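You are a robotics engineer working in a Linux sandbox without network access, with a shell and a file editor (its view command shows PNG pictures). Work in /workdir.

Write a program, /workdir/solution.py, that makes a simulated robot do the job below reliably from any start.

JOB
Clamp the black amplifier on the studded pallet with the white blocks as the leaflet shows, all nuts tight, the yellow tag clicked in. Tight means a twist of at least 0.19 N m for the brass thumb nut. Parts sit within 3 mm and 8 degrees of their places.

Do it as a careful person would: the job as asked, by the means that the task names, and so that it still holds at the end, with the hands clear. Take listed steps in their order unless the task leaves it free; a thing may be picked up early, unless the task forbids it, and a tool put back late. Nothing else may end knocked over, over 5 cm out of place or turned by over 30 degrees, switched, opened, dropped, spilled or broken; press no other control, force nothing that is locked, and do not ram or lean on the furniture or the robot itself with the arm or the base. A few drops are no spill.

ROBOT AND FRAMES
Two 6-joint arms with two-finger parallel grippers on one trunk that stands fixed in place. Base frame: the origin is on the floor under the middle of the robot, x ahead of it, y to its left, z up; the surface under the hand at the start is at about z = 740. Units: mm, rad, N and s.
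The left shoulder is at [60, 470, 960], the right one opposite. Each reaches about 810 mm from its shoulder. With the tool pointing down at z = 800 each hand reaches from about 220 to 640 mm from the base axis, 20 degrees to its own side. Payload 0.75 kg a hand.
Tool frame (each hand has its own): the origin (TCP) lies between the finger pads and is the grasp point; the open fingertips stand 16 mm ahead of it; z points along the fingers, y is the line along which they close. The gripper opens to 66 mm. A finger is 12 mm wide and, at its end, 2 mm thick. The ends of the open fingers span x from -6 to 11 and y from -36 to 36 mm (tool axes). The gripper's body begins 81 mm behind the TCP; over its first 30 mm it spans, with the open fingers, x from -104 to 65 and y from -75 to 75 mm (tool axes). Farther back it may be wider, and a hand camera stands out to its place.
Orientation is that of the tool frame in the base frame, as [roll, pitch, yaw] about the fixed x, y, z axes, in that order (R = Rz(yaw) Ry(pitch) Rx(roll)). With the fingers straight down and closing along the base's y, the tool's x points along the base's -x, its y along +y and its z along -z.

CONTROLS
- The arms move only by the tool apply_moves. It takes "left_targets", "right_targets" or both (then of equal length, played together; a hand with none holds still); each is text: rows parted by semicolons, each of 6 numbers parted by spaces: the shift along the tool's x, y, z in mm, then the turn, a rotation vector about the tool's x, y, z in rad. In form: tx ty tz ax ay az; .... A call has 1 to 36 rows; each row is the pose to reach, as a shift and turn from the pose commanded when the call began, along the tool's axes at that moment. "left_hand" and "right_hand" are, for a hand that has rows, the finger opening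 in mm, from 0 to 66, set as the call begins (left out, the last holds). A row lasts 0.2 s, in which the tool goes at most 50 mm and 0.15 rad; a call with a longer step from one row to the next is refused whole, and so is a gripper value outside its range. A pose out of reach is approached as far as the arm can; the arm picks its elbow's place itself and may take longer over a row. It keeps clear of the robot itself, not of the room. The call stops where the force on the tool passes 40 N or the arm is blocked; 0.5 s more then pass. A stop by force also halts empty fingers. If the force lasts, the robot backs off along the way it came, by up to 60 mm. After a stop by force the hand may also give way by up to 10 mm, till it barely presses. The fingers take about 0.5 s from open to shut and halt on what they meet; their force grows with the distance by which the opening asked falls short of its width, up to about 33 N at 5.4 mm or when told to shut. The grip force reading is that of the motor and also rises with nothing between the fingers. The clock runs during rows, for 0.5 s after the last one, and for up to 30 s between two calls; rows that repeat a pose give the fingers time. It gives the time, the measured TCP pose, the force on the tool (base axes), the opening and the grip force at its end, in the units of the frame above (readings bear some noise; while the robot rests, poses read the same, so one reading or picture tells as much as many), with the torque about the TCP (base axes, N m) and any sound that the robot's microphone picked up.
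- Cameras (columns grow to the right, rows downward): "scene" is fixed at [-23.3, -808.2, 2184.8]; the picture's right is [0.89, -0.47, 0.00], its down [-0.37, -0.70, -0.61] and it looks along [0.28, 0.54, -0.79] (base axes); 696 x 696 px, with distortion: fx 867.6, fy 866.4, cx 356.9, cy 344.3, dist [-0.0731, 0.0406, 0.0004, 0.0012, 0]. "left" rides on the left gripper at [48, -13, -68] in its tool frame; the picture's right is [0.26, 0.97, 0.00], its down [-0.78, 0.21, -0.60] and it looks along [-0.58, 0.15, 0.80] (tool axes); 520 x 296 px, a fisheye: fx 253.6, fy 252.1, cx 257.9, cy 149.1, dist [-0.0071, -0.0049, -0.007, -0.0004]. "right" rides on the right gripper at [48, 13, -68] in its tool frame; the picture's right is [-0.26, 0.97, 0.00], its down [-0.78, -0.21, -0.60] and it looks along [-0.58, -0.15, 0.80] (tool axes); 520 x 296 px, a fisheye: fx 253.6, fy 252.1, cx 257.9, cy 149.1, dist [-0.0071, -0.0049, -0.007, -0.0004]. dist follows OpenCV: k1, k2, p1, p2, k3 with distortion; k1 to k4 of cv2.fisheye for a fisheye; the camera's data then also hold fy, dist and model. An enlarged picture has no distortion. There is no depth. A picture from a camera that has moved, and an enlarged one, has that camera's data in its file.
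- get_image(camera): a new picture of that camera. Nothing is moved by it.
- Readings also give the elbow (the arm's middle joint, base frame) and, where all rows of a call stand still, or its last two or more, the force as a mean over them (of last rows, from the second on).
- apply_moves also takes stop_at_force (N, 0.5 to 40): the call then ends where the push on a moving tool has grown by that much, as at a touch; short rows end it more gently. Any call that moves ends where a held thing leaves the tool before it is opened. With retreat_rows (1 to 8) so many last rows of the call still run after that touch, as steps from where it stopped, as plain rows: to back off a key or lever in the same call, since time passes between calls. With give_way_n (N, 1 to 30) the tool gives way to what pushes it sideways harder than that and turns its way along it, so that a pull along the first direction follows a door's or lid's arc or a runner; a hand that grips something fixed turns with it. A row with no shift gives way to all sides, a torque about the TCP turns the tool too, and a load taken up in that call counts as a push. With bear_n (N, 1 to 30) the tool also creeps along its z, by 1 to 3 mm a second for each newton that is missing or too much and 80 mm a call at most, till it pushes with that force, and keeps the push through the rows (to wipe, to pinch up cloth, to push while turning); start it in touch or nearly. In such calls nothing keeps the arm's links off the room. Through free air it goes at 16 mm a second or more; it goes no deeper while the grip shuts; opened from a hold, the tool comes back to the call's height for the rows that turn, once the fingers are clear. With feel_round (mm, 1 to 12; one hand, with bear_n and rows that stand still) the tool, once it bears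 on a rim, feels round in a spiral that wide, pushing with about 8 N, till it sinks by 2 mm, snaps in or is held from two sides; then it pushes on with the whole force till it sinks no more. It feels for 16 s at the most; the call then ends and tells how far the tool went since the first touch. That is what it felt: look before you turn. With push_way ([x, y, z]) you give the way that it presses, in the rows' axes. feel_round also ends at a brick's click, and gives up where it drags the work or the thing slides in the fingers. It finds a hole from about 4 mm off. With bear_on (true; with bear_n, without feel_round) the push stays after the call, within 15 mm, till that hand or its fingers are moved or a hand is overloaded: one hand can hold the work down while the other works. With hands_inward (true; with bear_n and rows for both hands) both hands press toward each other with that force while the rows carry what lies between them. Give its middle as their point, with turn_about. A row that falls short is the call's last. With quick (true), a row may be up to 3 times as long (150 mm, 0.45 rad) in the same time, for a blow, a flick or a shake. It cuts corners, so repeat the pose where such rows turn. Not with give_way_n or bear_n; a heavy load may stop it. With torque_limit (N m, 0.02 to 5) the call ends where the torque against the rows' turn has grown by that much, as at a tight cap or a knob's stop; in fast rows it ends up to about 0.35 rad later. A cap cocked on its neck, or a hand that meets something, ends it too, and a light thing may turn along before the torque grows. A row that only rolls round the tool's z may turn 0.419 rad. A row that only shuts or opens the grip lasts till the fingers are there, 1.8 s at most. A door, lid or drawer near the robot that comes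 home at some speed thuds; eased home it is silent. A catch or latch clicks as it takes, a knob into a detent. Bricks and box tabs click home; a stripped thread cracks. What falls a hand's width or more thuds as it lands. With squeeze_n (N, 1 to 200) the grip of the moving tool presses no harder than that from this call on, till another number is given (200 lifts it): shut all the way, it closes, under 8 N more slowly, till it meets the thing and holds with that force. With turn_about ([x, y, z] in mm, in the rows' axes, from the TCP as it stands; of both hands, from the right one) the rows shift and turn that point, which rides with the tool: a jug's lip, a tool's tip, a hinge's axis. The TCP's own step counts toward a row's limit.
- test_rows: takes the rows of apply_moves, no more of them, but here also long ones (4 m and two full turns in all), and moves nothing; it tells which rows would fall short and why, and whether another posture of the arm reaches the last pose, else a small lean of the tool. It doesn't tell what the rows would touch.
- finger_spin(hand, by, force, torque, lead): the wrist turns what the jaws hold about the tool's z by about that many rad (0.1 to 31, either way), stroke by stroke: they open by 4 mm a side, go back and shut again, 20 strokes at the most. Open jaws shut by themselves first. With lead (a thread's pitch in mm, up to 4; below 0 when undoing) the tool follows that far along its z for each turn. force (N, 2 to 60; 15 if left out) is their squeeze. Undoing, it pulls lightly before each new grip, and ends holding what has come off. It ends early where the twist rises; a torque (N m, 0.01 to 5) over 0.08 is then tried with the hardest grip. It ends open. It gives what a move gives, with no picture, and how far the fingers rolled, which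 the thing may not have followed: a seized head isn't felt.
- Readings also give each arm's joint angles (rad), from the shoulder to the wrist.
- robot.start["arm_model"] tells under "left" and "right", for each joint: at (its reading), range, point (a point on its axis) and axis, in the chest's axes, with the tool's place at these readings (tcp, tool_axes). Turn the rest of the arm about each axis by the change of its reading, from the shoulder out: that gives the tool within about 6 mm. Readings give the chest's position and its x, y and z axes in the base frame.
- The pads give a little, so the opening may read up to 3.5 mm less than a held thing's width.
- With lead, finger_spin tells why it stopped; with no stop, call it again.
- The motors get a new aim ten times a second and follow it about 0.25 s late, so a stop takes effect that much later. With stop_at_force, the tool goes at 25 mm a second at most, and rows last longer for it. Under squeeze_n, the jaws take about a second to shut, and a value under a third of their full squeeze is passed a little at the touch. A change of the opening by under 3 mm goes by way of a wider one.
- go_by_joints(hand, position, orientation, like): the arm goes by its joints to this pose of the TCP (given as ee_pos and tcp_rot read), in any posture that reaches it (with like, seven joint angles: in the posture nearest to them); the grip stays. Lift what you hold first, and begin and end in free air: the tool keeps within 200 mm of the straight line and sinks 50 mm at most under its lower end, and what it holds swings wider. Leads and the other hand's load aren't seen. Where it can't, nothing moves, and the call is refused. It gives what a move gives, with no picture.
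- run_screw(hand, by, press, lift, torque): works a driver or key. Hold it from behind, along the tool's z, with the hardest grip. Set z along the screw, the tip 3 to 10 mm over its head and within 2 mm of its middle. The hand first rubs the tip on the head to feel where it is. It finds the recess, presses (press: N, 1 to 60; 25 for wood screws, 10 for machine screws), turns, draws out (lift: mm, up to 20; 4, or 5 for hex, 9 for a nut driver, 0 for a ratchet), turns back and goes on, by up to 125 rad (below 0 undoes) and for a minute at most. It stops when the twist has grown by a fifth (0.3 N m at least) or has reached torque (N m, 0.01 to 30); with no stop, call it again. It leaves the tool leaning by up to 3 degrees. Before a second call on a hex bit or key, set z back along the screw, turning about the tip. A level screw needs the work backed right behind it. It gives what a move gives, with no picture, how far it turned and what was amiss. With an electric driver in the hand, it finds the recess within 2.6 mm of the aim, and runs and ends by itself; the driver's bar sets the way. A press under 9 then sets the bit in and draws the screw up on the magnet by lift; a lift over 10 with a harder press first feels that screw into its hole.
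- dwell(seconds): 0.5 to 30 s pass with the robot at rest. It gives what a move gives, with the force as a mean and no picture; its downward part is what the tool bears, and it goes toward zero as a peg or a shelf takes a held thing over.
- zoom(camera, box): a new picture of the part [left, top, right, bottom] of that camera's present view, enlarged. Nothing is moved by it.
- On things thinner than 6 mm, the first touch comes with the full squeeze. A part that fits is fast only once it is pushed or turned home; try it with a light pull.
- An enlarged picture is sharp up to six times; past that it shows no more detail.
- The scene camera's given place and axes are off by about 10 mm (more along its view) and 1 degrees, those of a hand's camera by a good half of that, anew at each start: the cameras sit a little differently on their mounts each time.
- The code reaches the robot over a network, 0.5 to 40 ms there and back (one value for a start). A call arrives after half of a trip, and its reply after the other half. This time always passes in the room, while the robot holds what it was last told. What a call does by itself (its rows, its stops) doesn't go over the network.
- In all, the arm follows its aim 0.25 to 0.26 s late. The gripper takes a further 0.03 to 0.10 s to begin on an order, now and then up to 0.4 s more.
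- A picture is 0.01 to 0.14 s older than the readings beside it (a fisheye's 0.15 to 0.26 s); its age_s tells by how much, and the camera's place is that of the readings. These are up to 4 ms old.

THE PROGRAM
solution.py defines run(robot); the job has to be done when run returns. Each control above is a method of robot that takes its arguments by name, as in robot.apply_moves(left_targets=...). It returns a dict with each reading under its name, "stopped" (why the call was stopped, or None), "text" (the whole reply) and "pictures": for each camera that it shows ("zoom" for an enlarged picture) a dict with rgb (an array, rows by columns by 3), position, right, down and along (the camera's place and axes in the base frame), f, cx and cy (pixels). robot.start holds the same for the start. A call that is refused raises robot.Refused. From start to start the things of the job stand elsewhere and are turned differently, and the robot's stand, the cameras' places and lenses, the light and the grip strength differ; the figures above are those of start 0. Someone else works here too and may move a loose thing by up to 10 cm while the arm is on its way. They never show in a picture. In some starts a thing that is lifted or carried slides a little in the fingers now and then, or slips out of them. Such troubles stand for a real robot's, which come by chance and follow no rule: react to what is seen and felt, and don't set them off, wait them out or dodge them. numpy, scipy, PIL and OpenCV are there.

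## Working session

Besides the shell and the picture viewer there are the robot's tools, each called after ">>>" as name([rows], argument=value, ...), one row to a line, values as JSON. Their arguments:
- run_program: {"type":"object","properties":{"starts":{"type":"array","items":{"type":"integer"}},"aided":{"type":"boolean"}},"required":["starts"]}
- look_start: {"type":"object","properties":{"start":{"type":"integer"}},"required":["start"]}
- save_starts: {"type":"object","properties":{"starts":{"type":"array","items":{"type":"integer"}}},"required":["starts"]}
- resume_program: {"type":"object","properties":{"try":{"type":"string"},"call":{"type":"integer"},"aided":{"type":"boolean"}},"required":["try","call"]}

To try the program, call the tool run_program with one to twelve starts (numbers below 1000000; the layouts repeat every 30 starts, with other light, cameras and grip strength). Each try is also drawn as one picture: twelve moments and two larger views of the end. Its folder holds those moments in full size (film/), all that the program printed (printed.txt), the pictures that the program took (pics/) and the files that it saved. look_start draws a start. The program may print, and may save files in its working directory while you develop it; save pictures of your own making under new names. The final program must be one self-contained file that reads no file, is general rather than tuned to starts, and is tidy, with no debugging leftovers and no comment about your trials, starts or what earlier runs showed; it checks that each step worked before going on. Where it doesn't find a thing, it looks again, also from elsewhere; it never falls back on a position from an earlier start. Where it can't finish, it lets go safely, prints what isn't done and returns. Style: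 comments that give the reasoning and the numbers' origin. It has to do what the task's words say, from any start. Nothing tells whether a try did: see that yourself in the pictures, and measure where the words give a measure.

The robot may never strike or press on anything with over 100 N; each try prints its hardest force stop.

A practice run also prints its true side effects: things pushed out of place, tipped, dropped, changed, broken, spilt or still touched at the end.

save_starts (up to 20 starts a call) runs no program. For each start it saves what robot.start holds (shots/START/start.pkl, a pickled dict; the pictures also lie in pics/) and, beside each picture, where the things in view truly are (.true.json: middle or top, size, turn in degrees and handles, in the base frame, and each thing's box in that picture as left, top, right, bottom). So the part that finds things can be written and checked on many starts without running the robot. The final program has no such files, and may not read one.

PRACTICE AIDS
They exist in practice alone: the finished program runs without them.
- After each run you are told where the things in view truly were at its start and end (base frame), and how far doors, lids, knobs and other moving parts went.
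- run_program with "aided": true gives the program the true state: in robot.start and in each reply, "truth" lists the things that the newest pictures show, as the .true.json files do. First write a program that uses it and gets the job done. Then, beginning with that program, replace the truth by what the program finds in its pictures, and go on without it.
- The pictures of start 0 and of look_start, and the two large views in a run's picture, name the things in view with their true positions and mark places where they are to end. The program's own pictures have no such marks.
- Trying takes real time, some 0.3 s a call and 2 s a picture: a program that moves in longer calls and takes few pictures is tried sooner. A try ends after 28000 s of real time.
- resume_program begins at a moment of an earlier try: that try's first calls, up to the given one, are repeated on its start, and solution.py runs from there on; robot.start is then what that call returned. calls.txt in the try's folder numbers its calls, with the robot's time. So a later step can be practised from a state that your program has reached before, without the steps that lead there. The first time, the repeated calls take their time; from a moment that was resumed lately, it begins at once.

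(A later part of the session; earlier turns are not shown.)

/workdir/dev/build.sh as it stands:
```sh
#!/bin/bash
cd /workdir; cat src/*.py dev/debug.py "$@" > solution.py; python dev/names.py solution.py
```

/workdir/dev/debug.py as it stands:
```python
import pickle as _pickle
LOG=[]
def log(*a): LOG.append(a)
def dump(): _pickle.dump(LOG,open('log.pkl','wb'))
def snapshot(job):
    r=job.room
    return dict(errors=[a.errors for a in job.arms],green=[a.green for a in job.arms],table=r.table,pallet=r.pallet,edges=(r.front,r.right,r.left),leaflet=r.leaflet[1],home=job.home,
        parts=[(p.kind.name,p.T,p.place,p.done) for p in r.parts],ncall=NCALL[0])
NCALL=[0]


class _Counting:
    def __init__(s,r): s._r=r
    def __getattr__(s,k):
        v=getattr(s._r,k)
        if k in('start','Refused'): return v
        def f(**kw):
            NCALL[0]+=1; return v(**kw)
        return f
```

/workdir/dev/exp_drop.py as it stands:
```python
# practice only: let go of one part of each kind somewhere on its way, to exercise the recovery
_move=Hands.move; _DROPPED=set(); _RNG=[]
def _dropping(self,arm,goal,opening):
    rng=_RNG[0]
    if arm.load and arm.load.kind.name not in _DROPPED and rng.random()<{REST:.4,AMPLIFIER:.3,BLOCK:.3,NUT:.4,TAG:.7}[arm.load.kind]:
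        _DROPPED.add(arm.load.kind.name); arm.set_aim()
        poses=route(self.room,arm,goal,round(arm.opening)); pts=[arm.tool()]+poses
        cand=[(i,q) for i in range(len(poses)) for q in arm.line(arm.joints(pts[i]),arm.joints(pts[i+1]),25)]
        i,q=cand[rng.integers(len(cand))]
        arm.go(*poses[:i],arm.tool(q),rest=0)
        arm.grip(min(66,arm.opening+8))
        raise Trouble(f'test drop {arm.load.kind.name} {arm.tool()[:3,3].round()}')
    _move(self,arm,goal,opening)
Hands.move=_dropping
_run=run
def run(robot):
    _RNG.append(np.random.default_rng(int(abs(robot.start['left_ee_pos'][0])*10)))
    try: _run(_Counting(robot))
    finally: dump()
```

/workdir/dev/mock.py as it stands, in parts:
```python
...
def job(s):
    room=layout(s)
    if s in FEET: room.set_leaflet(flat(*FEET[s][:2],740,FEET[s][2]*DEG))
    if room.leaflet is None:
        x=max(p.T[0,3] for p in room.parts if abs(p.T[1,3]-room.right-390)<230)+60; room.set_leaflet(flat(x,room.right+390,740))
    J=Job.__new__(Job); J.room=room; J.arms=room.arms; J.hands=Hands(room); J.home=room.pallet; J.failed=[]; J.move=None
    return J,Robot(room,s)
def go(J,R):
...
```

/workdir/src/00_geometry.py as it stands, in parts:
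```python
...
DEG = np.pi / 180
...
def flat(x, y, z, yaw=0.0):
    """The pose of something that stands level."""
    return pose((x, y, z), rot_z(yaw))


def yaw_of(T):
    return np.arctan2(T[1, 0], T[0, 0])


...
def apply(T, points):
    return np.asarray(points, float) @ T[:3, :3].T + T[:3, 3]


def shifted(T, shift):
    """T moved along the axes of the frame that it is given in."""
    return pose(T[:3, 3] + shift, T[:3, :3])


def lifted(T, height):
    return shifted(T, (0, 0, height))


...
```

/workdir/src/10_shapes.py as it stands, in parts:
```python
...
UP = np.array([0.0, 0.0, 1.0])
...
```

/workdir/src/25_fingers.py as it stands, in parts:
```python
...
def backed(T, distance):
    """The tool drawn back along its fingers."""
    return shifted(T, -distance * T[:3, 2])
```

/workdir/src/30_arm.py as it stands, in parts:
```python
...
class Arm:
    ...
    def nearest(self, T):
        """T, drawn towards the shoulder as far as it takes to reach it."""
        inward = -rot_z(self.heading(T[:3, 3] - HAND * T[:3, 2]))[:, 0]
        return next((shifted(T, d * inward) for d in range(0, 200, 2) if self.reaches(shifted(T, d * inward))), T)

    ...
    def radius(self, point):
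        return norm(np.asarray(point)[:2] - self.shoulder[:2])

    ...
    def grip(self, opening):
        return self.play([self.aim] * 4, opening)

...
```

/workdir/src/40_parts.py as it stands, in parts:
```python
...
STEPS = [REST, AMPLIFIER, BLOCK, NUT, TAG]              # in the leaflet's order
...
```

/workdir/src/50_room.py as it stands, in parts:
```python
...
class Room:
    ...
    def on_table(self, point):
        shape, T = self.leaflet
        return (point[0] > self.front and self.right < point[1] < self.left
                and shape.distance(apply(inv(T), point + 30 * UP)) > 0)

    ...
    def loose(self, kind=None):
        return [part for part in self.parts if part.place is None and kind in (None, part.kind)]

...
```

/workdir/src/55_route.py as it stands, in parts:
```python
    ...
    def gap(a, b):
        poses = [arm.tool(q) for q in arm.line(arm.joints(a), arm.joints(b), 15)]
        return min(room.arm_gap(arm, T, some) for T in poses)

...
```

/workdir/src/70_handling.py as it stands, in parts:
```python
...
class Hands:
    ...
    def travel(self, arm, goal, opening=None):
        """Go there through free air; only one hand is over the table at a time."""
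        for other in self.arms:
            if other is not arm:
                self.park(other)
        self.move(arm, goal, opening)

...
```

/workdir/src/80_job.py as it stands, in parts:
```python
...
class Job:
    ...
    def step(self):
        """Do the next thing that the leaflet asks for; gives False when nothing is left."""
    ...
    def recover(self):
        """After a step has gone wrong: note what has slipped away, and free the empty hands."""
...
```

```bash
cd /workdir/dev; tail -22 mock.py; (timeout 570 python mock.py $(seq 0 14) > /tmp/m1.txt 2>&1 &) ; timeout 570 python mock.py $(seq 15 29) > /tmp/m2.txt 2>&1; sleep 20; cat /tmp/m1.txt /tmp/m2.txt | cut -c1-260
```

```text
    if room.leaflet is None:
        x=max(p.T[0,3] for p in room.parts if abs(p.T[1,3]-room.right-390)<230)+60; room.set_leaflet(flat(x,room.right+390,740))
    J=Job.__new__(Job); J.room=room; J.arms=room.arms; J.hands=Hands(room); J.home=room.pallet; J.failed=[]; J.move=None
    return J,Robot(room,s)
def go(J,R):
    tr=0
    for n in range(60):
        debug.LOG.clear(); J.move=None
        try:
            if not J.step(): break
        except (Trouble,R.Refused) as t:
            R.notes.append(f"!!{t}"); tr+=1
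            if tr>3: break
            J.recover()
        except SystemExit: R.notes.append('MISSING'); break
    for a in J.arms: J.hands.park(a)
if __name__=='__main__':
  for s in [int(a) for a in sys.argv[1:]] or range(30):
    J,R=job(s); t0=time.time()
    try: go(J,R)
    except Exception: R.notes.append("CRASH "+traceback.format_exc()[-300:])
    print(s,f'{time.time()-t0:.0f}s clock {R.clock:.0f}',' '.join(k for k,_ in itertools.groupby(R.notes)),J.left_to_do(),flush=True)
0 18s clock 1530 rL0/0 aL8/8 bR15/15 bR0/0> bL0/0 bR0/0> bL0/0 bR22/22> bR0/0> bL8/8 nR8/8 T nR22/22 T nR30/30 T nL30/30 T tL8/8 []
1 32s clock 1405 D[-30, -10]6 rL0/0 rL15/15 aL0/0 bR0/0 bR0/0> bL0/0 bR0/0 nR0/0 T nR0/0 T nR22/22 T nR22/22 T tL22/22 D[28, 7]6 []
2 15s clock 1342 rL0/0 rL15/15 aL0/0 bR0/0 bR8/8 bR0/0 bR15/15> bL0/0 nR0/0 T nR0/0 T nR15/15 T nR22/22 T tL15/15 []
3 26s clock 1496 rL8/8 rL0/0> rL8/8> rL15/15> rR15/15 aL22/22 bR0/0 bR15/15> bL8/8 nR0/0 T nR0/0 T nR8/8 T nR0/0 T tR15/15 []
4 18s clock 1462 rL0/0> rR0/0 rL0/0> rR0/0 aL0/0> aR30/30 bR0/0 bR8/8 nR0/0 T nR0/0 T nR0/0 T nR8/8 T tL0/0> tR8/8 []
5 22s clock 1570 D[-20, 10]1 rL0/0 rL15/15 aL8/8 bR15/15 bR0/0> bL8/8 bR0/0> bL8/8 bR0/0> bL8/8 nR15/15 T nL22/22 T nR0/0> nL8/8 T nR8/8> nL8/8 T tL0/0 D[21, -10]1 []
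6 24s clock 1588 D[-25, 10]2 D[-20, 0]5 rL0/0 rL22/22> rL0/0 aL0/0 bR8/8 bR22/22 bR0/0> bL15/15 bR0/0> bL15/15 nR0/0 T nR15/15 T nR15/15 T nR45/45> nL15/15 T tL22/22 D[28, -7]5 []
7 15s clock 1434 D[-30, 0]-4 D[-30, 0]0 rL0/0 rL15/15 aL0/0 bR0/0 bR8/8 bR15/15 nR0/0 T nR0/0 T nR8/8 T nL45/45> nL0/0 T tL15/15 D[35, 0]0 D[21, -1]0 []
8 15s clock 1484 D[-30, 0]-4 rL0/0 rL0/0> rR0/0 aL0/0 bR0/0 bR8/8 bR22/22 nR8/8 T nR22/22 T nR38/38> nL0/0 T nR45/45> nR0/0 T tL15/15 D[29, 2]-4 []
9 20s clock 1647 D[-20, 20]-0 rL0/0 rL15/15> rL15/15 aL0/0 bR22/22 bR0/0> bL0/0 bR8/8> bL8/8 bR22/22> bL0/0 nR15/15 T nR0/0> nL8/8 T nR30/30 T nL45/45> nL8/8 T tL22/22 D[21, -19]-0 []
10 20s clock 1618 D[-25, 30]-2 rL0/0 ~rL30/30> rR0/0 aL0/0 bR0/0 bR0/0> bL15/15 bR0/0> bL15/15 bR22/22> bL15/15 nR8/8 T nR22/22 T nR22/22 T nL38/38> nL8/8 T tL0/0 D[27, -29]-1 []
11 18s clock 1496 D[-38, 0]-5 D[-35, 5]-0 rL0/0 rL15/15 aL0/0 bR0/0 bR8/8 ~bR38/38> bL0/0 nR0/0 T nR8/8 T nR15/15 T nR45/45> nL8/8 T tL15/15 D[41, -3]-1 D[27, -1]-1 []
12 25s clock 1702 rL0/0 rL45/45> rR0/0> rL0/0 aL0/0 bR8/8 bR8/8> bR0/0> bL15/15 bR15/15> bL8/8 bR45/45> bR0/0> bL15/15 nR0/0 T nR15/15 T nR22/22 T nR0/0> nL8/8 T tL15/15 []
13 25s clock 1572 rL0/0 bR0/0 D[-42, 10]-6 D[-38, 15]-2 D[-25, 0]2 rL0/0 rL15/15 aL0/0 bR0/0 bR15/15 bR22/22> bL0/0 bR8/8 nR0/0 T nR0/0 T nR8/8 T nR15/15 T tL22/22 D[41, -10]3 D[34, -9]3 D[21, -5]3 []
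14 17s clock 1572 D[-35, -20]-2 rL0/0 rL0/0> rR0/0 aL38/38> aL15/15 bR0/0 bR30/30> bL8/8 nR0/0 T nR0/0 T nR0/0 T nR45/45> nL15/15 T tL0/0> tR15/15 D[35, 21]-2 []
15 15s clock 1460 D[-35, -5]-4 D[-25, 0]0 rL0/0 rL0/0> rR0/0 aL8/8 bR0/0 bR8/8 nR0/0 T nR0/0 T nR15/15 T nR38/38> nR15/15 T tR22/22 D[35, 3]-0 D[21, 3]-0 []
16 30s clock 1677 rL0/0 bR0/0 nR0/0 D[-45, -7]6 D[-42, -15]2 D[-30, 0]-2 rL0/0 rL15/15 aL0/0 bR0/0 bR8/8 bR8/8> bR8/8 ~bR15/15> bL0/0 nR0/0 T nR0/0 T nR0/0 T nR15/15 T tL15/15 D[45, 9]-3 D[38, 8]-3 D[25, 4]-3 []
17 16s clock 1443 D[-22, -15]-1 D[-10, -10]-1 rL0/0 rL0/0> rR0/0 aL22/22 bR0/0 nR0/0 T nR0/0 T nR0/0 T nR8/8 T tL0/0> tR15/15 D[22, 16]-2 []
18 30s clock 1656 rL0/0 ~rL8/8> rL0/0 aL8/8 bR8/8 bR0/0> bR8/8> bL8/8 bR22/22> bR8/8> bL8/8 bR30/30> bL8/8 nR0/0 T nR15/15 T nR22/22 T nR0/0> nL15/15 T tL0/0 []
19 46s clock 1492 D[-20, -20]1 rL0/0 rR38/38> rR0/0 aL15/15 bR0/0 bR15/15> bL8/8 bR22/22> bR0/0 nR0/0 T nR0/0 T nR8/8 T nR8/8 T tR22/22 D[22, 19]1 []
20 17s clock 1385 D[-25, -10]-2 rL0/0 rL15/15 aL0/0 bR0/0 bR8/8 bR15/15 bR8/8> bR8/8 nR0/0 T nR0/0 T nR8/8 T nR22/22 T tL15/15 D[25, 11]-3 []
21 22s clock 1546 rL0/0 aL8/8 bR8/8 bR0/0> bL15/15 bR15/15> bL8/8 bR15/15> bL15/15 nR8/8 T nR22/22 T nR8/8> nL8/8 T nL30/30 T tL0/0 []
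22 19s clock 1543 bL0/0 D[-45, 0]6 bR0/0 D[-25, -20]4 D[-15, -10]2 rL0/0 rL15/15 aL0/0 bR0/0 bL0/0 bR0/0> bL15/15 nR0/0 T nR0/0 T nR0/0 T nR15/15 T tL22/22 D[34, 12]2 D[27, 9]2 []
23 15s clock 1480 D[-22, -20]-0 D[-15, -10]-1 rL0/0 rL8/8> rR0/0 aL22/22 bR0/0 bR15/15 nR0/0 T nR0/0 T nR15/15 T nL38/38 T tL0/0> tR15/15 D[25, 18]-1 D[14, 12]-1 []
24 17s clock 1411 D[-20, -20]0 rL0/0 rL8/8 aL0/0 bR0/0 bR8/8 bR22/22 nR0/0 T nR0/0 T nR0/0 T nR15/15 T tR38/38> tR0/0 D[22, 21]0 []
25 19s clock 1495 D[-15, 10]1 rL0/0 rL15/15 aL0/0 bR0/0 bR8/8 bR15/15> bR8/8 bR30/30> bL0/0 nR0/0 T nR0/0 T nR30/30 T nR38/38> nR8/8 T tL15/15 D[16, -10]1 []
26 13s clock 1302 rL0/0 rL15/15 aL0/0 bR0/0 bR22/22 nR0/0 T nR22/22 T nL22/22 T nR22/22 T tL15/15 []
27 13s clock 1373 rL0/0 rL8/8> rR15/15 aL22/22 bR0/0 bR8/8 nR0/0 T nR0/0 T nR0/0 T nR15/15 T tL8/8> tR0/0 []
28 29s clock 1540 D[-38, 5]-4 D[-40, 0]2 rL0/0 rL0/0> rR0/0 aL0/0 bR0/0 bR22/22 bR8/8> bL8/8 bR15/15> bR0/0 nR0/0 T nR0/0 T nR8/8 T nR22/22 T tL8/8 D[42, -3]2 D[29, -1]2 []
29 21s clock 1611 rL0/0 aL0/0 bR0/0> bL8/8 bR8/8> bR0/0> bR8/8 bR15/15> bL8/8 bR15/15> bL8/8 nR8/8 T nL15/15 T nR0/0> nL8/8 T nR0/0> nL8/8 T tL15/15 []
```

```bash
cd /workdir/dev; sed -n 80,92p mock.py; cat fuzz.py; grep -il "someone\|moved by" ../runs/02[789]*/* 2>/dev/null | head; ls ../runs/029_start160
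```

```text
def drag(s,shift,yaw):
    _drag(s,shift,yaw); s.arms[0].robot.notes.append(f"D{shift[:2].round().astype(int).tolist()}{wrap(yaw_of(s.room.pallet)-yaw)/DEG:.0f}")
Hands.drag=drag
def job(s):
    room=layout(s)
    if s in FEET: room.set_leaflet(flat(*FEET[s][:2],740,FEET[s][2]*DEG))
    if room.leaflet is None:
        x=max(p.T[0,3] for p in room.parts if abs(p.T[1,3]-room.right-390)<230)+60; room.set_leaflet(flat(x,room.right+390,740))
    J=Job.__new__(Job); J.room=room; J.arms=room.arms; J.hands=Hands(room); J.home=room.pallet; J.failed=[]; J.move=None
    return J,Robot(room,s)
def go(J,R):
    tr=0
    for n in range(60):
from sim import *
rng=np.random.default_rng(int(sys.argv[1])); t00=time.time(); n=bad=0
while time.time()-t00<float(sys.argv[2]):
    s=int(rng.integers(30)); J=job(s); room=J.room; k=rng.integers(12)
    # cheaply advance: put pallet at its working place and fit the first k parts
    if J.reach(room.pallet)>STEADY_REACH:
        sh=J.working_shift()
        if J.in_the_way(sh): continue
        room.set_pallet(shifted(room.pallet,sh))
    for kind in [x for x in STEPS for _ in x.places][:k]:
        p=room.loose(kind)[0]; p.place=room.free_places(kind)[0]; p.T=room.pallet@p.place; p.done=True
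    kind=next(x for x in STEPS if room.free_places(x)); p=room.loose(kind)[0]
    for q in room.loose(kind)[1:]: q.place=room.free_places(kind)[0]; q.T=room.pallet@q.place; q.done=True
    if kind is AMPLIFIER: continue
    mode=rng.random()<0.7
    for _ in range(100):
        f=rng.random() if mode else 0; c=p.T[:3,3]*(1-f)+room.pallet[:3,3]*f+np.r_[rng.normal(0,30 if mode else 55,2),0]
        st=kind.stances[rng.integers(len(kind.stances))] if mode else kind.stances[0]
        T=flat(*c[:2],room.ground(c),rng.uniform(0,7))@st
        pts=np.pad(apply(lifted(T,1.5),kind.points),((0,0),(0,1)))
        if room.on_table(c) and room.gap(pts,p)>0.5 and c[0]>room.front+20 and room.right+20<c[1]<room.left-20: break
    else: continue
    p.T=T; n+=1; t0=time.time(); ok=False
    for i in range(7):
        try: J.step()
        except Trouble: break
        if p.place is not None: ok=True; break
    if not ok or time.time()-t0>8: bad+=not ok; print(s,kind.name,'tilt',round(tilt_of(T)/DEG),T[:3,3].round(),'pal',apply(inv(room.pallet),c)[:2].round(),'r',[round(a.radius(c)) for a in room.arms],'ok' if ok else 'FAIL',J.hands.out,f'{time.time()-t0:.0f}s',flush=True)
print(n,bad)
calls.txt
film
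film.png
log.pkl
pics
printed.txt
solution.py
```

```bash
cd /workdir/dev; cat > fuzz2.py <<'EOF'
# someone moves a loose thing by up to 10 cm: does the planner still get it into its place?
from mock import *
import mock
def push(s,p):
    a=p.arm; s.travel(a,backed(p.start,55),30); a.robot.width=0; a.grip(0); a.go(p.start,step=8); a.go(shifted(p.start,p.shift),step=4)
    a.go(a.nearest(backed(shifted(p.start,.8*p.shift),50)),step=8)
    p.part.T=p.outcome; a.robot.notes.append(f'PUSH{norm(p.shift):.0f}')
Hands.push=push
Hands.tighten=lambda s,nut:setattr(nut,'done',True)
rng=np.random.default_rng(int(sys.argv[1])); t00=time.time(); n=bad=0
while time.time()-t00<float(sys.argv[2]):
    s=int(rng.integers(30)); J,R=job(s); room=J.room
    kind=STEPS[rng.choice(5,p=[.4,.25,.15,.1,.1])]; p=room.loose(kind)[rng.integers(len(room.loose(kind)))]
    for _ in range(100):
        a=rng.uniform(0,7); T=shifted(p.T,rng.uniform(50,100)*np.array([np.cos(a),np.sin(a),0]))@flat(0,0,0,rng.normal(0,.3))
        pts=apply(lifted(T,1.5),kind.points); hi=np.pad(pts*(1,1,0)+(room.table+9)*UP,((0,0),(0,1)))
        if all(room.on_table(c) for c in pts[::5]) and room.gap(hi,p)>9.9 and min(a.radius(T[:3,3]) for a in room.arms)<700: break
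    else: continue
    p.T=T; n+=1; t0=time.time(); tr=0
    try:
        for i in range(60):
            debug.LOG.clear(); J.move=None
            try:
                if not J.step(): break
            except (Trouble,R.Refused) as t:
                R.notes.append(f"!!{t}"); tr+=1
                if tr>3: break
                J.recover()
            if p.place is not None: break
    except SystemExit: R.notes.append('MISSING')
    except Exception: R.notes.append("CRASH "+traceback.format_exc()[-300:])
    ok=p.place is not None; bad+=not ok
    if not ok or any(x[:3] in('PUS','!!n','gap','OUT','JUM') for x in R.notes):
        pickle.dump((s,kind.name,T),open(f'/tmp/fz_{sys.argv[1]}_{n}.pkl','wb'))
        print(n,s,kind.name,T[:3,3].round(),round(yaw_of(T)/DEG),'r',[round(a.radius(T[:3,3])) for a in room.arms],'ok' if ok else 'FAIL',' '.join(k for k,_ in itertools.groupby(R.notes)),f'{time.time()-t0:.0f}s',flush=True)
print('total',n,bad)
EOF
(OMP_NUM_THREADS=1 nohup python fuzz2.py 1 1500 > /tmp/f1.txt 2>&1 &); (OMP_NUM_THREADS=1 nohup python fuzz2.py 2 1500 > /tmp/f2.txt 2>&1 &); sleep 45; cat /tmp/f1.txt /tmp/f2.txt; ./build.sh dev/exp_drop.py
```

```text
(no output)
```

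>>> run_program(starts=[152,155,160,163,170,174,181,184], aided=true)

```text
start 152: the program ran to its end; ended at 1512 s after 806 calls; force stops 0; side effects: none; picture: runs/030_start152/film.png
truly, at the start (base frame, mm): studded pallet middle [397.0, -7.0, 762.0], turned -90.0 degrees; blue rest middle [292.0, 278.0, 749.0], turned 146.0 degrees; blue rest middle [317.0, 181.0, 749.0], turned 101.0 degrees; black amplifier middle [466.0, 308.0, 754.0], turned 42.0 degrees; white clamp block middle [453.0, -276.0, 749.0], turned 169.0 degrees; white clamp block middle [346.0, -223.0, 749.0], turned 97.0 degrees; white clamp block middle [583.0, -273.0, 749.0], turned -134.0 degrees; white clamp block middle [292.0, -251.0, 749.0], turned -12.0 degrees; brass thumb nut middle [403.0, -338.0, 754.0], turned 143.0 degrees; brass thumb nut middle [525.0, -195.0, 754.0], turned -129.0 degrees; brass thumb nut middle [661.0, -261.0, 754.0], turned -133.0 degrees; brass thumb nut middle [464.0, -204.0, 754.0], turned 133.0 degrees; yellow code tag middle [578.0, 117.0, 748.0], turned 179.0 degrees
truly, at the end (base frame, mm): studded pallet middle [385.0, -14.0, 762.0], turned -89.0 degrees; blue rest middle [386.0, -75.0, 761.0], turned -89.0 degrees; blue rest middle [384.0, 61.0, 761.0], turned 91.0 degrees; black amplifier middle [385.0, -7.0, 775.0], turned -89.0 degrees; white clamp block middle [428.0, -49.0, 761.0], turned 91.0 degrees; white clamp block middle [428.0, 36.0, 761.0], turned 90.0 degrees; white clamp block middle [342.0, -50.0, 761.0], turned -90.0 degrees; white clamp block middle [341.0, 34.0, 761.0], turned -89.0 degrees; brass thumb nut middle [335.0, 34.0, 784.0], turned -11.0 degrees; brass thumb nut middle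 [435.0, -49.0, 784.0], turned -135.0 degrees; brass thumb nut middle [433.0, 35.0, 784.0], turned -90.0 degrees; brass thumb nut middle [336.0, -50.0, 784.0], turned 147.0 degrees; yellow code tag middle [308.0, -117.0, 760.0], turned 134.0 degrees; box of nitrile gloves middle [621.0, -570.0, 1064.0], turned -90.0 degrees
Trouble: test drop blue rest [364. -62. 815.]
Trouble: test drop white block [ 391. -155.  821.]
Trouble: test drop thumb nut [ 526. -194.  803.]
Done.

start 155: the program ran to its end; ended at 1686 s after 888 calls; force stops 0; side effects: none; picture: runs/030_start155/film.png
truly, at the start (base frame, mm): studded pallet middle [432.0, 91.0, 762.0], turned -88.0 degrees; blue rest middle [669.0, 397.0, 749.0], turned 45.0 degrees; blue rest middle [305.0, 304.0, 749.0], turned -17.0 degrees; black amplifier middle [497.0, 404.0, 754.0], turned -153.0 degrees; white clamp block middle [584.0, -137.0, 749.0], turned -94.0 degrees; white clamp block middle [524.0, -125.0, 749.0], turned 86.0 degrees; white clamp block middle [291.0, -108.0, 749.0], turned 110.0 degrees; white clamp block middle [465.0, -118.0, 749.0], turned 145.0 degrees; brass thumb nut middle [407.0, -243.0, 754.0], turned 148.0 degrees; brass thumb nut middle [463.0, -201.0, 754.0], turned 16.0 degrees; brass thumb nut middle [626.0, 147.0, 754.0], turned 72.0 degrees; brass thumb nut middle [558.0, -210.0, 754.0], turned -139.0 degrees; yellow code tag middle [557.0, 288.0, 748.0], turned 167.0 degrees
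truly, at the end (base frame, mm): studded pallet middle [426.0, 92.0, 762.0], turned -88.0 degrees; blue rest middle [429.0, 30.0, 761.0], turned -88.0 degrees; blue rest middle [423.0, 167.0, 761.0], turned 92.0 degrees; black amplifier middle [426.0, 98.0, 775.0], turned -88.0 degrees; white clamp block middle [384.0, 55.0, 761.0], turned -88.0 degrees; white clamp block middle [467.0, 143.0, 761.0], turned 92.0 degrees; white clamp block middle [471.0, 59.0, 761.0], turned 92.0 degrees; white clamp block middle [380.0, 139.0, 761.0], turned -88.0 degrees; brass thumb nut middle [378.0, 55.0, 784.0], turned 99.0 degrees; brass thumb nut middle [473.0, 143.0, 784.0], turned 43.0 degrees; brass thumb nut middle [476.0, 59.0, 784.0], turned 39.0 degrees; brass thumb nut middle [375.0, 139.0, 784.0], turned -175.0 degrees; yellow code tag middle [352.0, -12.0, 760.0], turned 139.0 degrees; box of nitrile gloves middle [671.0, -470.0, 1064.0], turned -90.0 degrees
Trouble: test drop white block [350. 120. 824.]
Trouble: test drop thumb nut [ 382. -123.  829.]
Done.

start 160: the program ran to its end; ended at 3177 s after 1380 calls; force stops 0; side effects: none; picture: runs/030_start160/film.png
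truly, at the start (base frame, mm): studded pallet middle [414.0, 46.0, 762.0], turned -86.0 degrees; blue rest middle [618.0, 148.0, 749.0], turned 133.0 degrees; blue rest middle [346.0, 299.0, 749.0], turned -7.0 degrees; black amplifier middle [574.0, 328.0, 754.0], turned 57.0 degrees; white clamp block middle [484.0, -254.0, 749.0], turned -142.0 degrees; white clamp block middle [406.0, -271.0, 749.0], turned 125.0 degrees; white clamp block middle [650.0, -228.0, 749.0], turned -100.0 degrees; white clamp block middle [324.0, -221.0, 749.0], turned -22.0 degrees; brass thumb nut middle [558.0, -198.0, 754.0], turned -111.0 degrees; brass thumb nut middle [586.0, -267.0, 754.0], turned -172.0 degrees; brass thumb nut middle [627.0, 42.0, 754.0], turned 45.0 degrees; brass thumb nut middle [630.0, -121.0, 754.0], turned 123.0 degrees; yellow code tag middle [421.0, 301.0, 748.0], turned 8.0 degrees
truly, at the end (base frame, mm): studded pallet middle [372.0, 87.0, 762.0], turned -89.0 degrees; blue rest middle [373.0, 26.0, 761.0], turned -89.0 degrees; blue rest middle [370.0, 162.0, 761.0], turned 91.0 degrees; black amplifier middle [372.0, 94.0, 775.0], turned -89.0 degrees; white clamp block middle [327.0, 134.0, 761.0], turned -88.0 degrees; white clamp block middle [415.0, 136.0, 761.0], turned 92.0 degrees; white clamp block middle [417.0, 53.0, 761.0], turned 91.0 degrees; white clamp block middle [329.0, 50.0, 761.0], turned -89.0 degrees; brass thumb nut middle [247.0, 98.0, 758.0], turned -117.0 degrees; brass thumb nut middle [323.0, 50.0, 784.0], turned 85.0 degrees; brass thumb nut middle [420.0, 137.0, 784.0], turned -50.0 degrees; brass thumb nut middle [321.0, 134.0, 784.0], turned 142.0 degrees; yellow code tag middle [421.0, 301.0, 748.0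], turned 8.0 degrees
Trouble: test drop blue rest [374. 203. 802.]
Trouble: test drop white block [ 329. -225.  813.]
Trouble: test drop thumb nut [333.  49. 837.]
Trouble: a thumb nut isn't where it was
Trouble: no thumb nut is found
Trouble: no thumb nut is found
Trouble: no thumb nut is found
Trouble: a thumb nut isn't where it was
Trouble: there is no room to put the thumb nut down
Trouble: a thumb nut isn't where it was
Trouble: no thumb nut is found
Not done: fitting a thumb nut, fitting a yellow tag, sliding the pallet back

start 163: the program ran to its end; ended at 1696 s after 907 calls; force stops 0; side effects: none; picture: runs/030_start163/film.png
truly, at the start (base frame, mm): studded pallet middle [511.0, -9.0, 762.0], turned 83.0 degrees; blue rest middle [310.0, 322.0, 749.0], turned -160.0 degrees; blue rest middle [317.0, 147.0, 749.0], turned -13.0 degrees; black amplifier middle [493.0, 276.0, 754.0], turned 154.0 degrees; white clamp block middle [304.0, -126.0, 749.0], turned -11.0 degrees; white clamp block middle [344.0, -334.0, 749.0], turned -17.0 degrees; white clamp block middle [553.0, -338.0, 749.0], turned -179.0 degrees; white clamp block middle [371.0, -265.0, 749.0], turned 46.0 degrees; brass thumb nut middle [471.0, -218.0, 754.0], turned -14.0 degrees; brass thumb nut middle [561.0, -290.0, 754.0], turned 62.0 degrees; brass thumb nut middle [504.0, -276.0, 754.0], turned -6.0 degrees; brass thumb nut middle [560.0, -224.0, 754.0], turned 46.0 degrees; yellow code tag middle [677.0, 252.0, 748.0], turned 31.0 degrees
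truly, at the end (base frame, mm): studded pallet middle [490.0, 7.0, 762.0], turned 95.0 degrees; blue rest middle [497.0, -68.0, 761.0], turned -84.0 degrees; blue rest middle [485.0, 68.0, 761.0], turned 95.0 degrees; black amplifier middle [491.0, 0.0, 775.0], turned 95.0 degrees; white clamp block middle [451.0, -45.0, 761.0], turned -85.0 degrees; white clamp block middle [443.0, 38.0, 761.0], turned -87.0 degrees; white clamp block middle [531.0, 45.0, 761.0], turned 95.0 degrees; white clamp block middle [538.0, -38.0, 761.0], turned 95.0 degrees; brass thumb nut middle [445.0, -46.0, 784.0], turned 64.0 degrees; brass thumb nut middle [543.0, -38.0, 784.0], turned 79.0 degrees; brass thumb nut middle [438.0, 38.0, 784.0], turned 23.0 degrees; brass thumb nut middle [536.0, 46.0, 784.0], turned 4.0 degrees; yellow code tag middle [559.0, 114.0, 760.0], turned 21.0 degrees
Trouble: test drop white block [ 446. -140.  824.]
Trouble: test drop thumb nut [339. -23. 832.]
Done.

start 170: the program ran to its end; ended at 2606 s after 1092 calls; force stops 0; side effects: none; picture: runs/030_start170/film.png
truly, at the start (base frame, mm): studded pallet middle [414.0, -3.0, 762.0], turned -86.0 degrees; blue rest middle [405.0, 239.0, 749.0], turned -112.0 degrees; blue rest middle [307.0, 249.0, 749.0], turned 27.0 degrees; black amplifier middle [572.0, 313.0, 754.0], turned -61.0 degrees; white clamp block middle [416.0, -209.0, 749.0], turned 153.0 degrees; white clamp block middle [484.0, -308.0, 749.0], turned 32.0 degrees; white clamp block middle [594.0, -205.0, 749.0], turned 23.0 degrees; white clamp block middle [363.0, -288.0, 749.0], turned 35.0 degrees; brass thumb nut middle [479.0, -238.0, 754.0], turned -36.0 degrees; brass thumb nut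 middle [307.0, -271.0, 754.0], turned -156.0 degrees; brass thumb nut middle [614.0, -131.0, 754.0], turned -42.0 degrees; brass thumb nut middle [621.0, -333.0, 754.0], turned 17.0 degrees; yellow code tag middle [357.0, 342.0, 748.0], turned -56.0 degrees
truly, at the end (base frame, mm): studded pallet middle [380.0, -22.0, 762.0], turned -89.0 degrees; blue rest middle [381.0, -83.0, 761.0], turned -89.0 degrees; blue rest middle [378.0, 53.0, 761.0], turned 91.0 degrees; black amplifier middle [380.0, -15.0, 775.0], turned -89.0 degrees; white clamp block middle [424.0, -56.0, 761.0], turned 91.0 degrees; white clamp block middle [336.0, 25.0, 761.0], turned -89.0 degrees; white clamp block middle [337.0, -59.0, 761.0], turned -89.0 degrees; brass thumb nut middle [479.0, -238.0, 754.0], turned -36.0 degrees; brass thumb nut middle [307.0, -271.0, 754.0], turned -156.0 degrees; brass thumb nut middle [614.0, -131.0, 754.0], turned -42.0 degrees; brass thumb nut middle [621.0, -333.0, 754.0], turned 17.0 degrees; yellow code tag middle [357.0, 342.0, 748.0], turned -56.0 degrees
Trouble: test drop blue rest [341. 170. 804.]
Trouble: test drop white block [343. -12. 825.]
Trouble: no white block is found
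Trouble: no white block is found
Trouble: no white block is found
Trouble: no white block is found
Trouble: no white block is found
Trouble: no white block is found
Trouble: no white block is found
Trouble: no white block is found
Not done: fitting a white block, fitting a thumb nut, fitting a thumb nut, fitting a thumb nut, fitting a thumb nut, fitting a yellow tag, sliding the pallet back

start 174: the program ran to its end; ended at 1691 s after 911 calls; force stops 0; side effects: none; picture: runs/030_start174/film.png
truly, at the start (base frame, mm): studded pallet middle [398.0, 23.0, 762.0], turned -90.0 degrees; blue rest middle [280.0, 226.0, 749.0], turned 5.0 degrees; blue rest middle [588.0, 283.0, 749.0], turned -23.0 degrees; black amplifier middle [434.0, 283.0, 754.0], turned 74.0 degrees; white clamp block middle [422.0, -185.0, 749.0], turned -97.0 degrees; white clamp block middle [271.0, -301.0, 749.0], turned -136.0 degrees; white clamp block middle [632.0, -313.0, 749.0], turned -118.0 degrees; white clamp block middle [585.0, -199.0, 749.0], turned 133.0 degrees; brass thumb nut middle [437.0, -248.0, 754.0], turned 104.0 degrees; brass thumb nut middle [490.0, -234.0, 754.0], turned -110.0 degrees; brass thumb nut middle [497.0, -291.0, 754.0], turned -117.0 degrees; brass thumb nut middle [390.0, -317.0, 754.0], turned 1.0 degrees; yellow code tag middle [619.0, -55.0, 748.0], turned -112.0 degrees; box of nitrile gloves middle [621.0, -570.0, 1064.0], turned -90.0 degrees
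truly, at the end (base frame, mm): studded pallet middle [375.0, 6.0, 762.0], turned -93.0 degrees; blue rest middle [372.0, -55.0, 761.0], turned -93.0 degrees; blue rest middle [380.0, 81.0, 761.0], turned 86.0 degrees; black amplifier middle [376.0, 14.0, 775.0], turned -94.0 degrees; white clamp block middle [330.0, -26.0, 761.0], turned -94.0 degrees; white clamp block middle [422.0, 52.0, 761.0], turned 86.0 degrees; white clamp block middle [335.0, 58.0, 761.0], turned -94.0 degrees; white clamp block middle [417.0, -31.0, 761.0], turned 86.0 degrees; brass thumb nut middle [324.0, -26.0, 784.0], turned 115.0 degrees; brass thumb nut middle [329.0, 58.0, 784.0], turned -101.0 degrees; brass thumb nut middle [422.0, -32.0, 784.0], turned -111.0 degrees; brass thumb nut middle [428.0, 52.0, 784.0], turned 172.0 degrees; yellow code tag middle [292.0, -90.0, 760.0], turned -131.0 degrees; box of nitrile gloves middle [621.0, -570.0, 1064.0], turned -90.0 degrees
Trouble: test drop white block [ 415. -170.  822.]
Trouble: test drop thumb nut [ 383. -301.  836.]
Trouble: test drop yellow tag [ 533. -101.  806.]
Done.

start 181: the program ran to its end; ended at 2063 s after 961 calls; force stops 0; side effects: none; picture: runs/030_start181/film.png
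truly, at the start (base frame, mm): studded pallet middle [400.0, 17.0, 762.0], turned -89.0 degrees; blue rest middle [289.0, 312.0, 749.0], turned 111.0 degrees; blue rest middle [362.0, 231.0, 749.0], turned 66.0 degrees; black amplifier middle [490.0, 273.0, 754.0], turned -107.0 degrees; white clamp block middle [556.0, -235.0, 749.0], turned -41.0 degrees; white clamp block middle [385.0, -180.0, 749.0], turned -1.0 degrees; white clamp block middle [355.0, -245.0, 749.0], turned 85.0 degrees; white clamp block middle [282.0, -171.0, 749.0], turned 67.0 degrees; brass thumb nut middle [492.0, -286.0, 754.0], turned 30.0 degrees; brass thumb nut middle [502.0, -190.0, 754.0], turned -91.0 degrees; brass thumb nut middle [607.0, -111.0, 754.0], turned -155.0 degrees; brass thumb nut middle [603.0, -339.0, 754.0], turned 108.0 degrees; yellow code tag middle [608.0, 85.0, 748.0], turned -24.0 degrees
truly, at the end (base frame, mm): studded pallet middle [343.0, 9.0, 762.0], turned -87.0 degrees; blue rest middle [345.0, -52.0, 761.0], turned -87.0 degrees; blue rest middle [339.0, 84.0, 761.0], turned 93.0 degrees; black amplifier middle [342.0, 17.0, 775.0], turned -87.0 degrees; white clamp block middle [301.0, -28.0, 761.0], turned -87.0 degrees; white clamp block middle [297.0, 56.0, 761.0], turned -87.0 degrees; white clamp block middle [388.0, -24.0, 761.0], turned 93.0 degrees; white clamp block middle [384.0, 60.0, 761.0], turned 92.0 degrees; brass thumb nut middle [295.0, -29.0, 784.0], turned 59.0 degrees; brass thumb nut middle [291.0, 55.0, 784.0], turned -76.0 degrees; brass thumb nut middle [390.0, 60.0, 784.0], turned -166.0 degrees; brass thumb nut middle [394.0, -24.0, 784.0], turned 110.0 degrees; yellow code tag middle [457.0, 22.0, 758.0], turned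 -70.0 degrees; box of nitrile gloves middle [621.0, -570.0, 1064.0], turned -90.0 degrees
Trouble: the left arm was stopped: stopped in row 20 (left hand): the held thing left the tool; the commanded pose is now the measured one
Trouble: no way is found to move a blue rest
Trouble: no way is found to move a blue rest
Trouble: the left fingers closed to 15.5 mm instead of 8
Trouble: test drop blue rest [384.  86. 814.]
Trouble: test drop white block [322.  -6. 826.]
Trouble: test drop thumb nut [ 456. -228.  837.]
Trouble: test drop yellow tag [448.   6. 837.]
Trouble: a yellow tag isn't where it was
Trouble: a yellow tag isn't where it was
Trouble: a yellow tag isn't where it was
Trouble: a yellow tag isn't where it was
Trouble: a yellow tag isn't where it was
Trouble: a yellow tag isn't where it was
Trouble: a yellow tag isn't where it was
Not done: fitting a yellow tag, sliding the pallet back

start 184: the program ran to its end; ended at 1714 s after 891 calls; force stops 0; side effects: none; picture: runs/030_start184/film.png
truly, at the start (base frame, mm): studded pallet middle [431.0, -106.0, 762.0], turned -1.0 degrees; blue rest middle [482.0, 231.0, 749.0], turned -20.0 degrees; blue rest middle [371.0, 117.0, 749.0], turned 89.0 degrees; black amplifier middle [519.0, 112.0, 754.0], turned -167.0 degrees; white clamp block middle [620.0, -335.0, 749.0], turned -179.0 degrees; white clamp block middle [360.0, -395.0, 749.0], turned -73.0 degrees; white clamp block middle [422.0, -289.0, 749.0], turned 2.0 degrees; white clamp block middle [352.0, -311.0, 749.0], turned -76.0 degrees; brass thumb nut middle [545.0, -363.0, 754.0], turned 15.0 degrees; brass thumb nut middle [419.0, -369.0, 754.0], turned -138.0 degrees; brass thumb nut middle [618.0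, -238.0, 754.0], turned 129.0 degrees; brass thumb nut middle [427.0, -424.0, 754.0], turned 24.0 degrees; yellow code tag middle [572.0, 208.0, 748.0], turned -130.0 degrees; box of nitrile gloves middle [671.0, -670.0, 1064.0], turned -90.0 degrees; leaflet middle [820.0, -141.0, 873.0], turned -89.0 degrees
truly, at the end (base frame, mm): studded pallet middle [420.0, -118.0, 762.0], turned -2.0 degrees; blue rest middle [345.0, -116.0, 761.0], turned 178.0 degrees; blue rest middle [481.0, -120.0, 761.0], turned -2.0 degrees; black amplifier middle [413.0, -118.0, 775.0], turned -2.0 degrees; white clamp block middle [372.0, -73.0, 761.0], turned 178.0 degrees; white clamp block middle [370.0, -160.0, 761.0], turned -2.0 degrees; white clamp block middle [456.0, -76.0, 761.0], turned 178.0 degrees; white clamp block middle [454.0, -163.0, 761.0], turned -1.0 degrees; brass thumb nut middle [454.0, -168.0, 784.0], turned 54.0 degrees; brass thumb nut middle [372.0, -67.0, 784.0], turned 145.0 degrees; brass thumb nut middle [456.0, -70.0, 784.0], turned 136.0 degrees; brass thumb nut middle [370.0, -166.0, 784.0], turned -25.0 degrees; yellow code tag middle [519.0, -199.0, 760.0], turned -85.0 degrees
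Trouble: test drop blue rest [341. -64. 817.]
Trouble: test drop black amplifier [362. 139. 803.]
Trouble: test drop white block [ 399. -247.  810.]
Trouble: test drop thumb nut [ 396. -227.  827.]
Trouble: a thumb nut isn't where it was
Trouble: a thumb nut isn't where it was
Trouble: a thumb nut isn't where it was
Trouble: test drop yellow tag [557. 196. 803.]
Done.
```

```bash
cd /workdir/dev; cat /tmp/f1.txt /tmp/f2.txt | cut -c1-250; cat an2.py | head -60
```

```text
total 121 0
41 10 blue rest [650. 108. 740.] 133 r [692, 826] FAIL D[-25, 30]-2 rL0/0 !!no way is found to move a blue rest MISSING 61s
52 21 white block [ 630. -128.  740.] -59 r [827, 665] FAIL rL0/0 aL8/8 bR8/8 bR0/0> bL15/15 bR15/15> bL15/15 PUSH55 bR15/15> !!the right hand has no free way bR15/15> !!the right hand has no free way bR30/30> !!the right hand has no free way bR30/30
total 115 2
from an import *
import re
def rep(r,frm=0,to=10**9):
    L,d=getlog(r); step=-1; line=''; nl=-1; w=[]
    for l in L:
        k=l[0]
        if k=='look': nl+=1
        if k=='step': step+=1
        if not frm<=step<=to: continue
        if k=='step': line+=f"\n#{step} t={max(l[1],l[2]):.0f} c{l[3]['ncall']} p{nl+1} "
        elif k=='move': line+=f"{l[1].split()[-1]} {l[2][0]} {l[3][:2,3].round().astype(int).tolist()}>{l[5][:2,3].round().astype(int).tolist()} ln{180-tilt_of(l[3]@l[4])/DEG:.0f} {'' if l[6] else 'wait'} "
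        elif k=='route' and l[2]<-3: line+=f" route({l[2]:.0f})"
        elif k=='lower': line+=f" {l[2]}={l[3]:.1f}({l[4][0]:.1f},{l[4][1]:.1f})"
        elif k=='fitted': line+=f" FIT{f1(l[2][:3])}{norm(l[2][3:])/DEG:.0f}d {l[3]:.2f}"
        elif k=='stroke':
            if w: line+=f" W{len(w)}:{max(w):.2f}"; w=[]
            line+=f" s{l[1]:.1f}"+(f"!{l[4]:.1f}" if l[6] else '')+(f"w{l[5]}" if l[5]<22 else '')
        elif k=='wrench': w.append(l[1])
        elif k=='forget': line+=f" FORGET {l[1]}"
        elif k=='trouble': line+=f"\n  !! {l[1][:90]}"
        elif k=='note' and l[1]!='open': line+=" <"+" ".join(str(x) for x in l[1:])+">"
        elif k=='play':
            m=re.search(r'first touch: (\[.*?\])',l[5]['text'])
            if m: line+=' {'+m.group(1)+'}'
            if l[5]['stopped'] and 'bear_n' in l[4] and 'sank' not in l[5]['stopped']: line+='{'+l[5]['stopped'][28:80]+'}'
            if 'heard' in l[5]['text']: line+=' {'+re.search(r'heard.*',l[5]['text']).group(0)+'}'
    print(r,line)
if __name__=='__main__':
    rep(sys.argv[1],*[int(x) for x in sys.argv[2:]])
```

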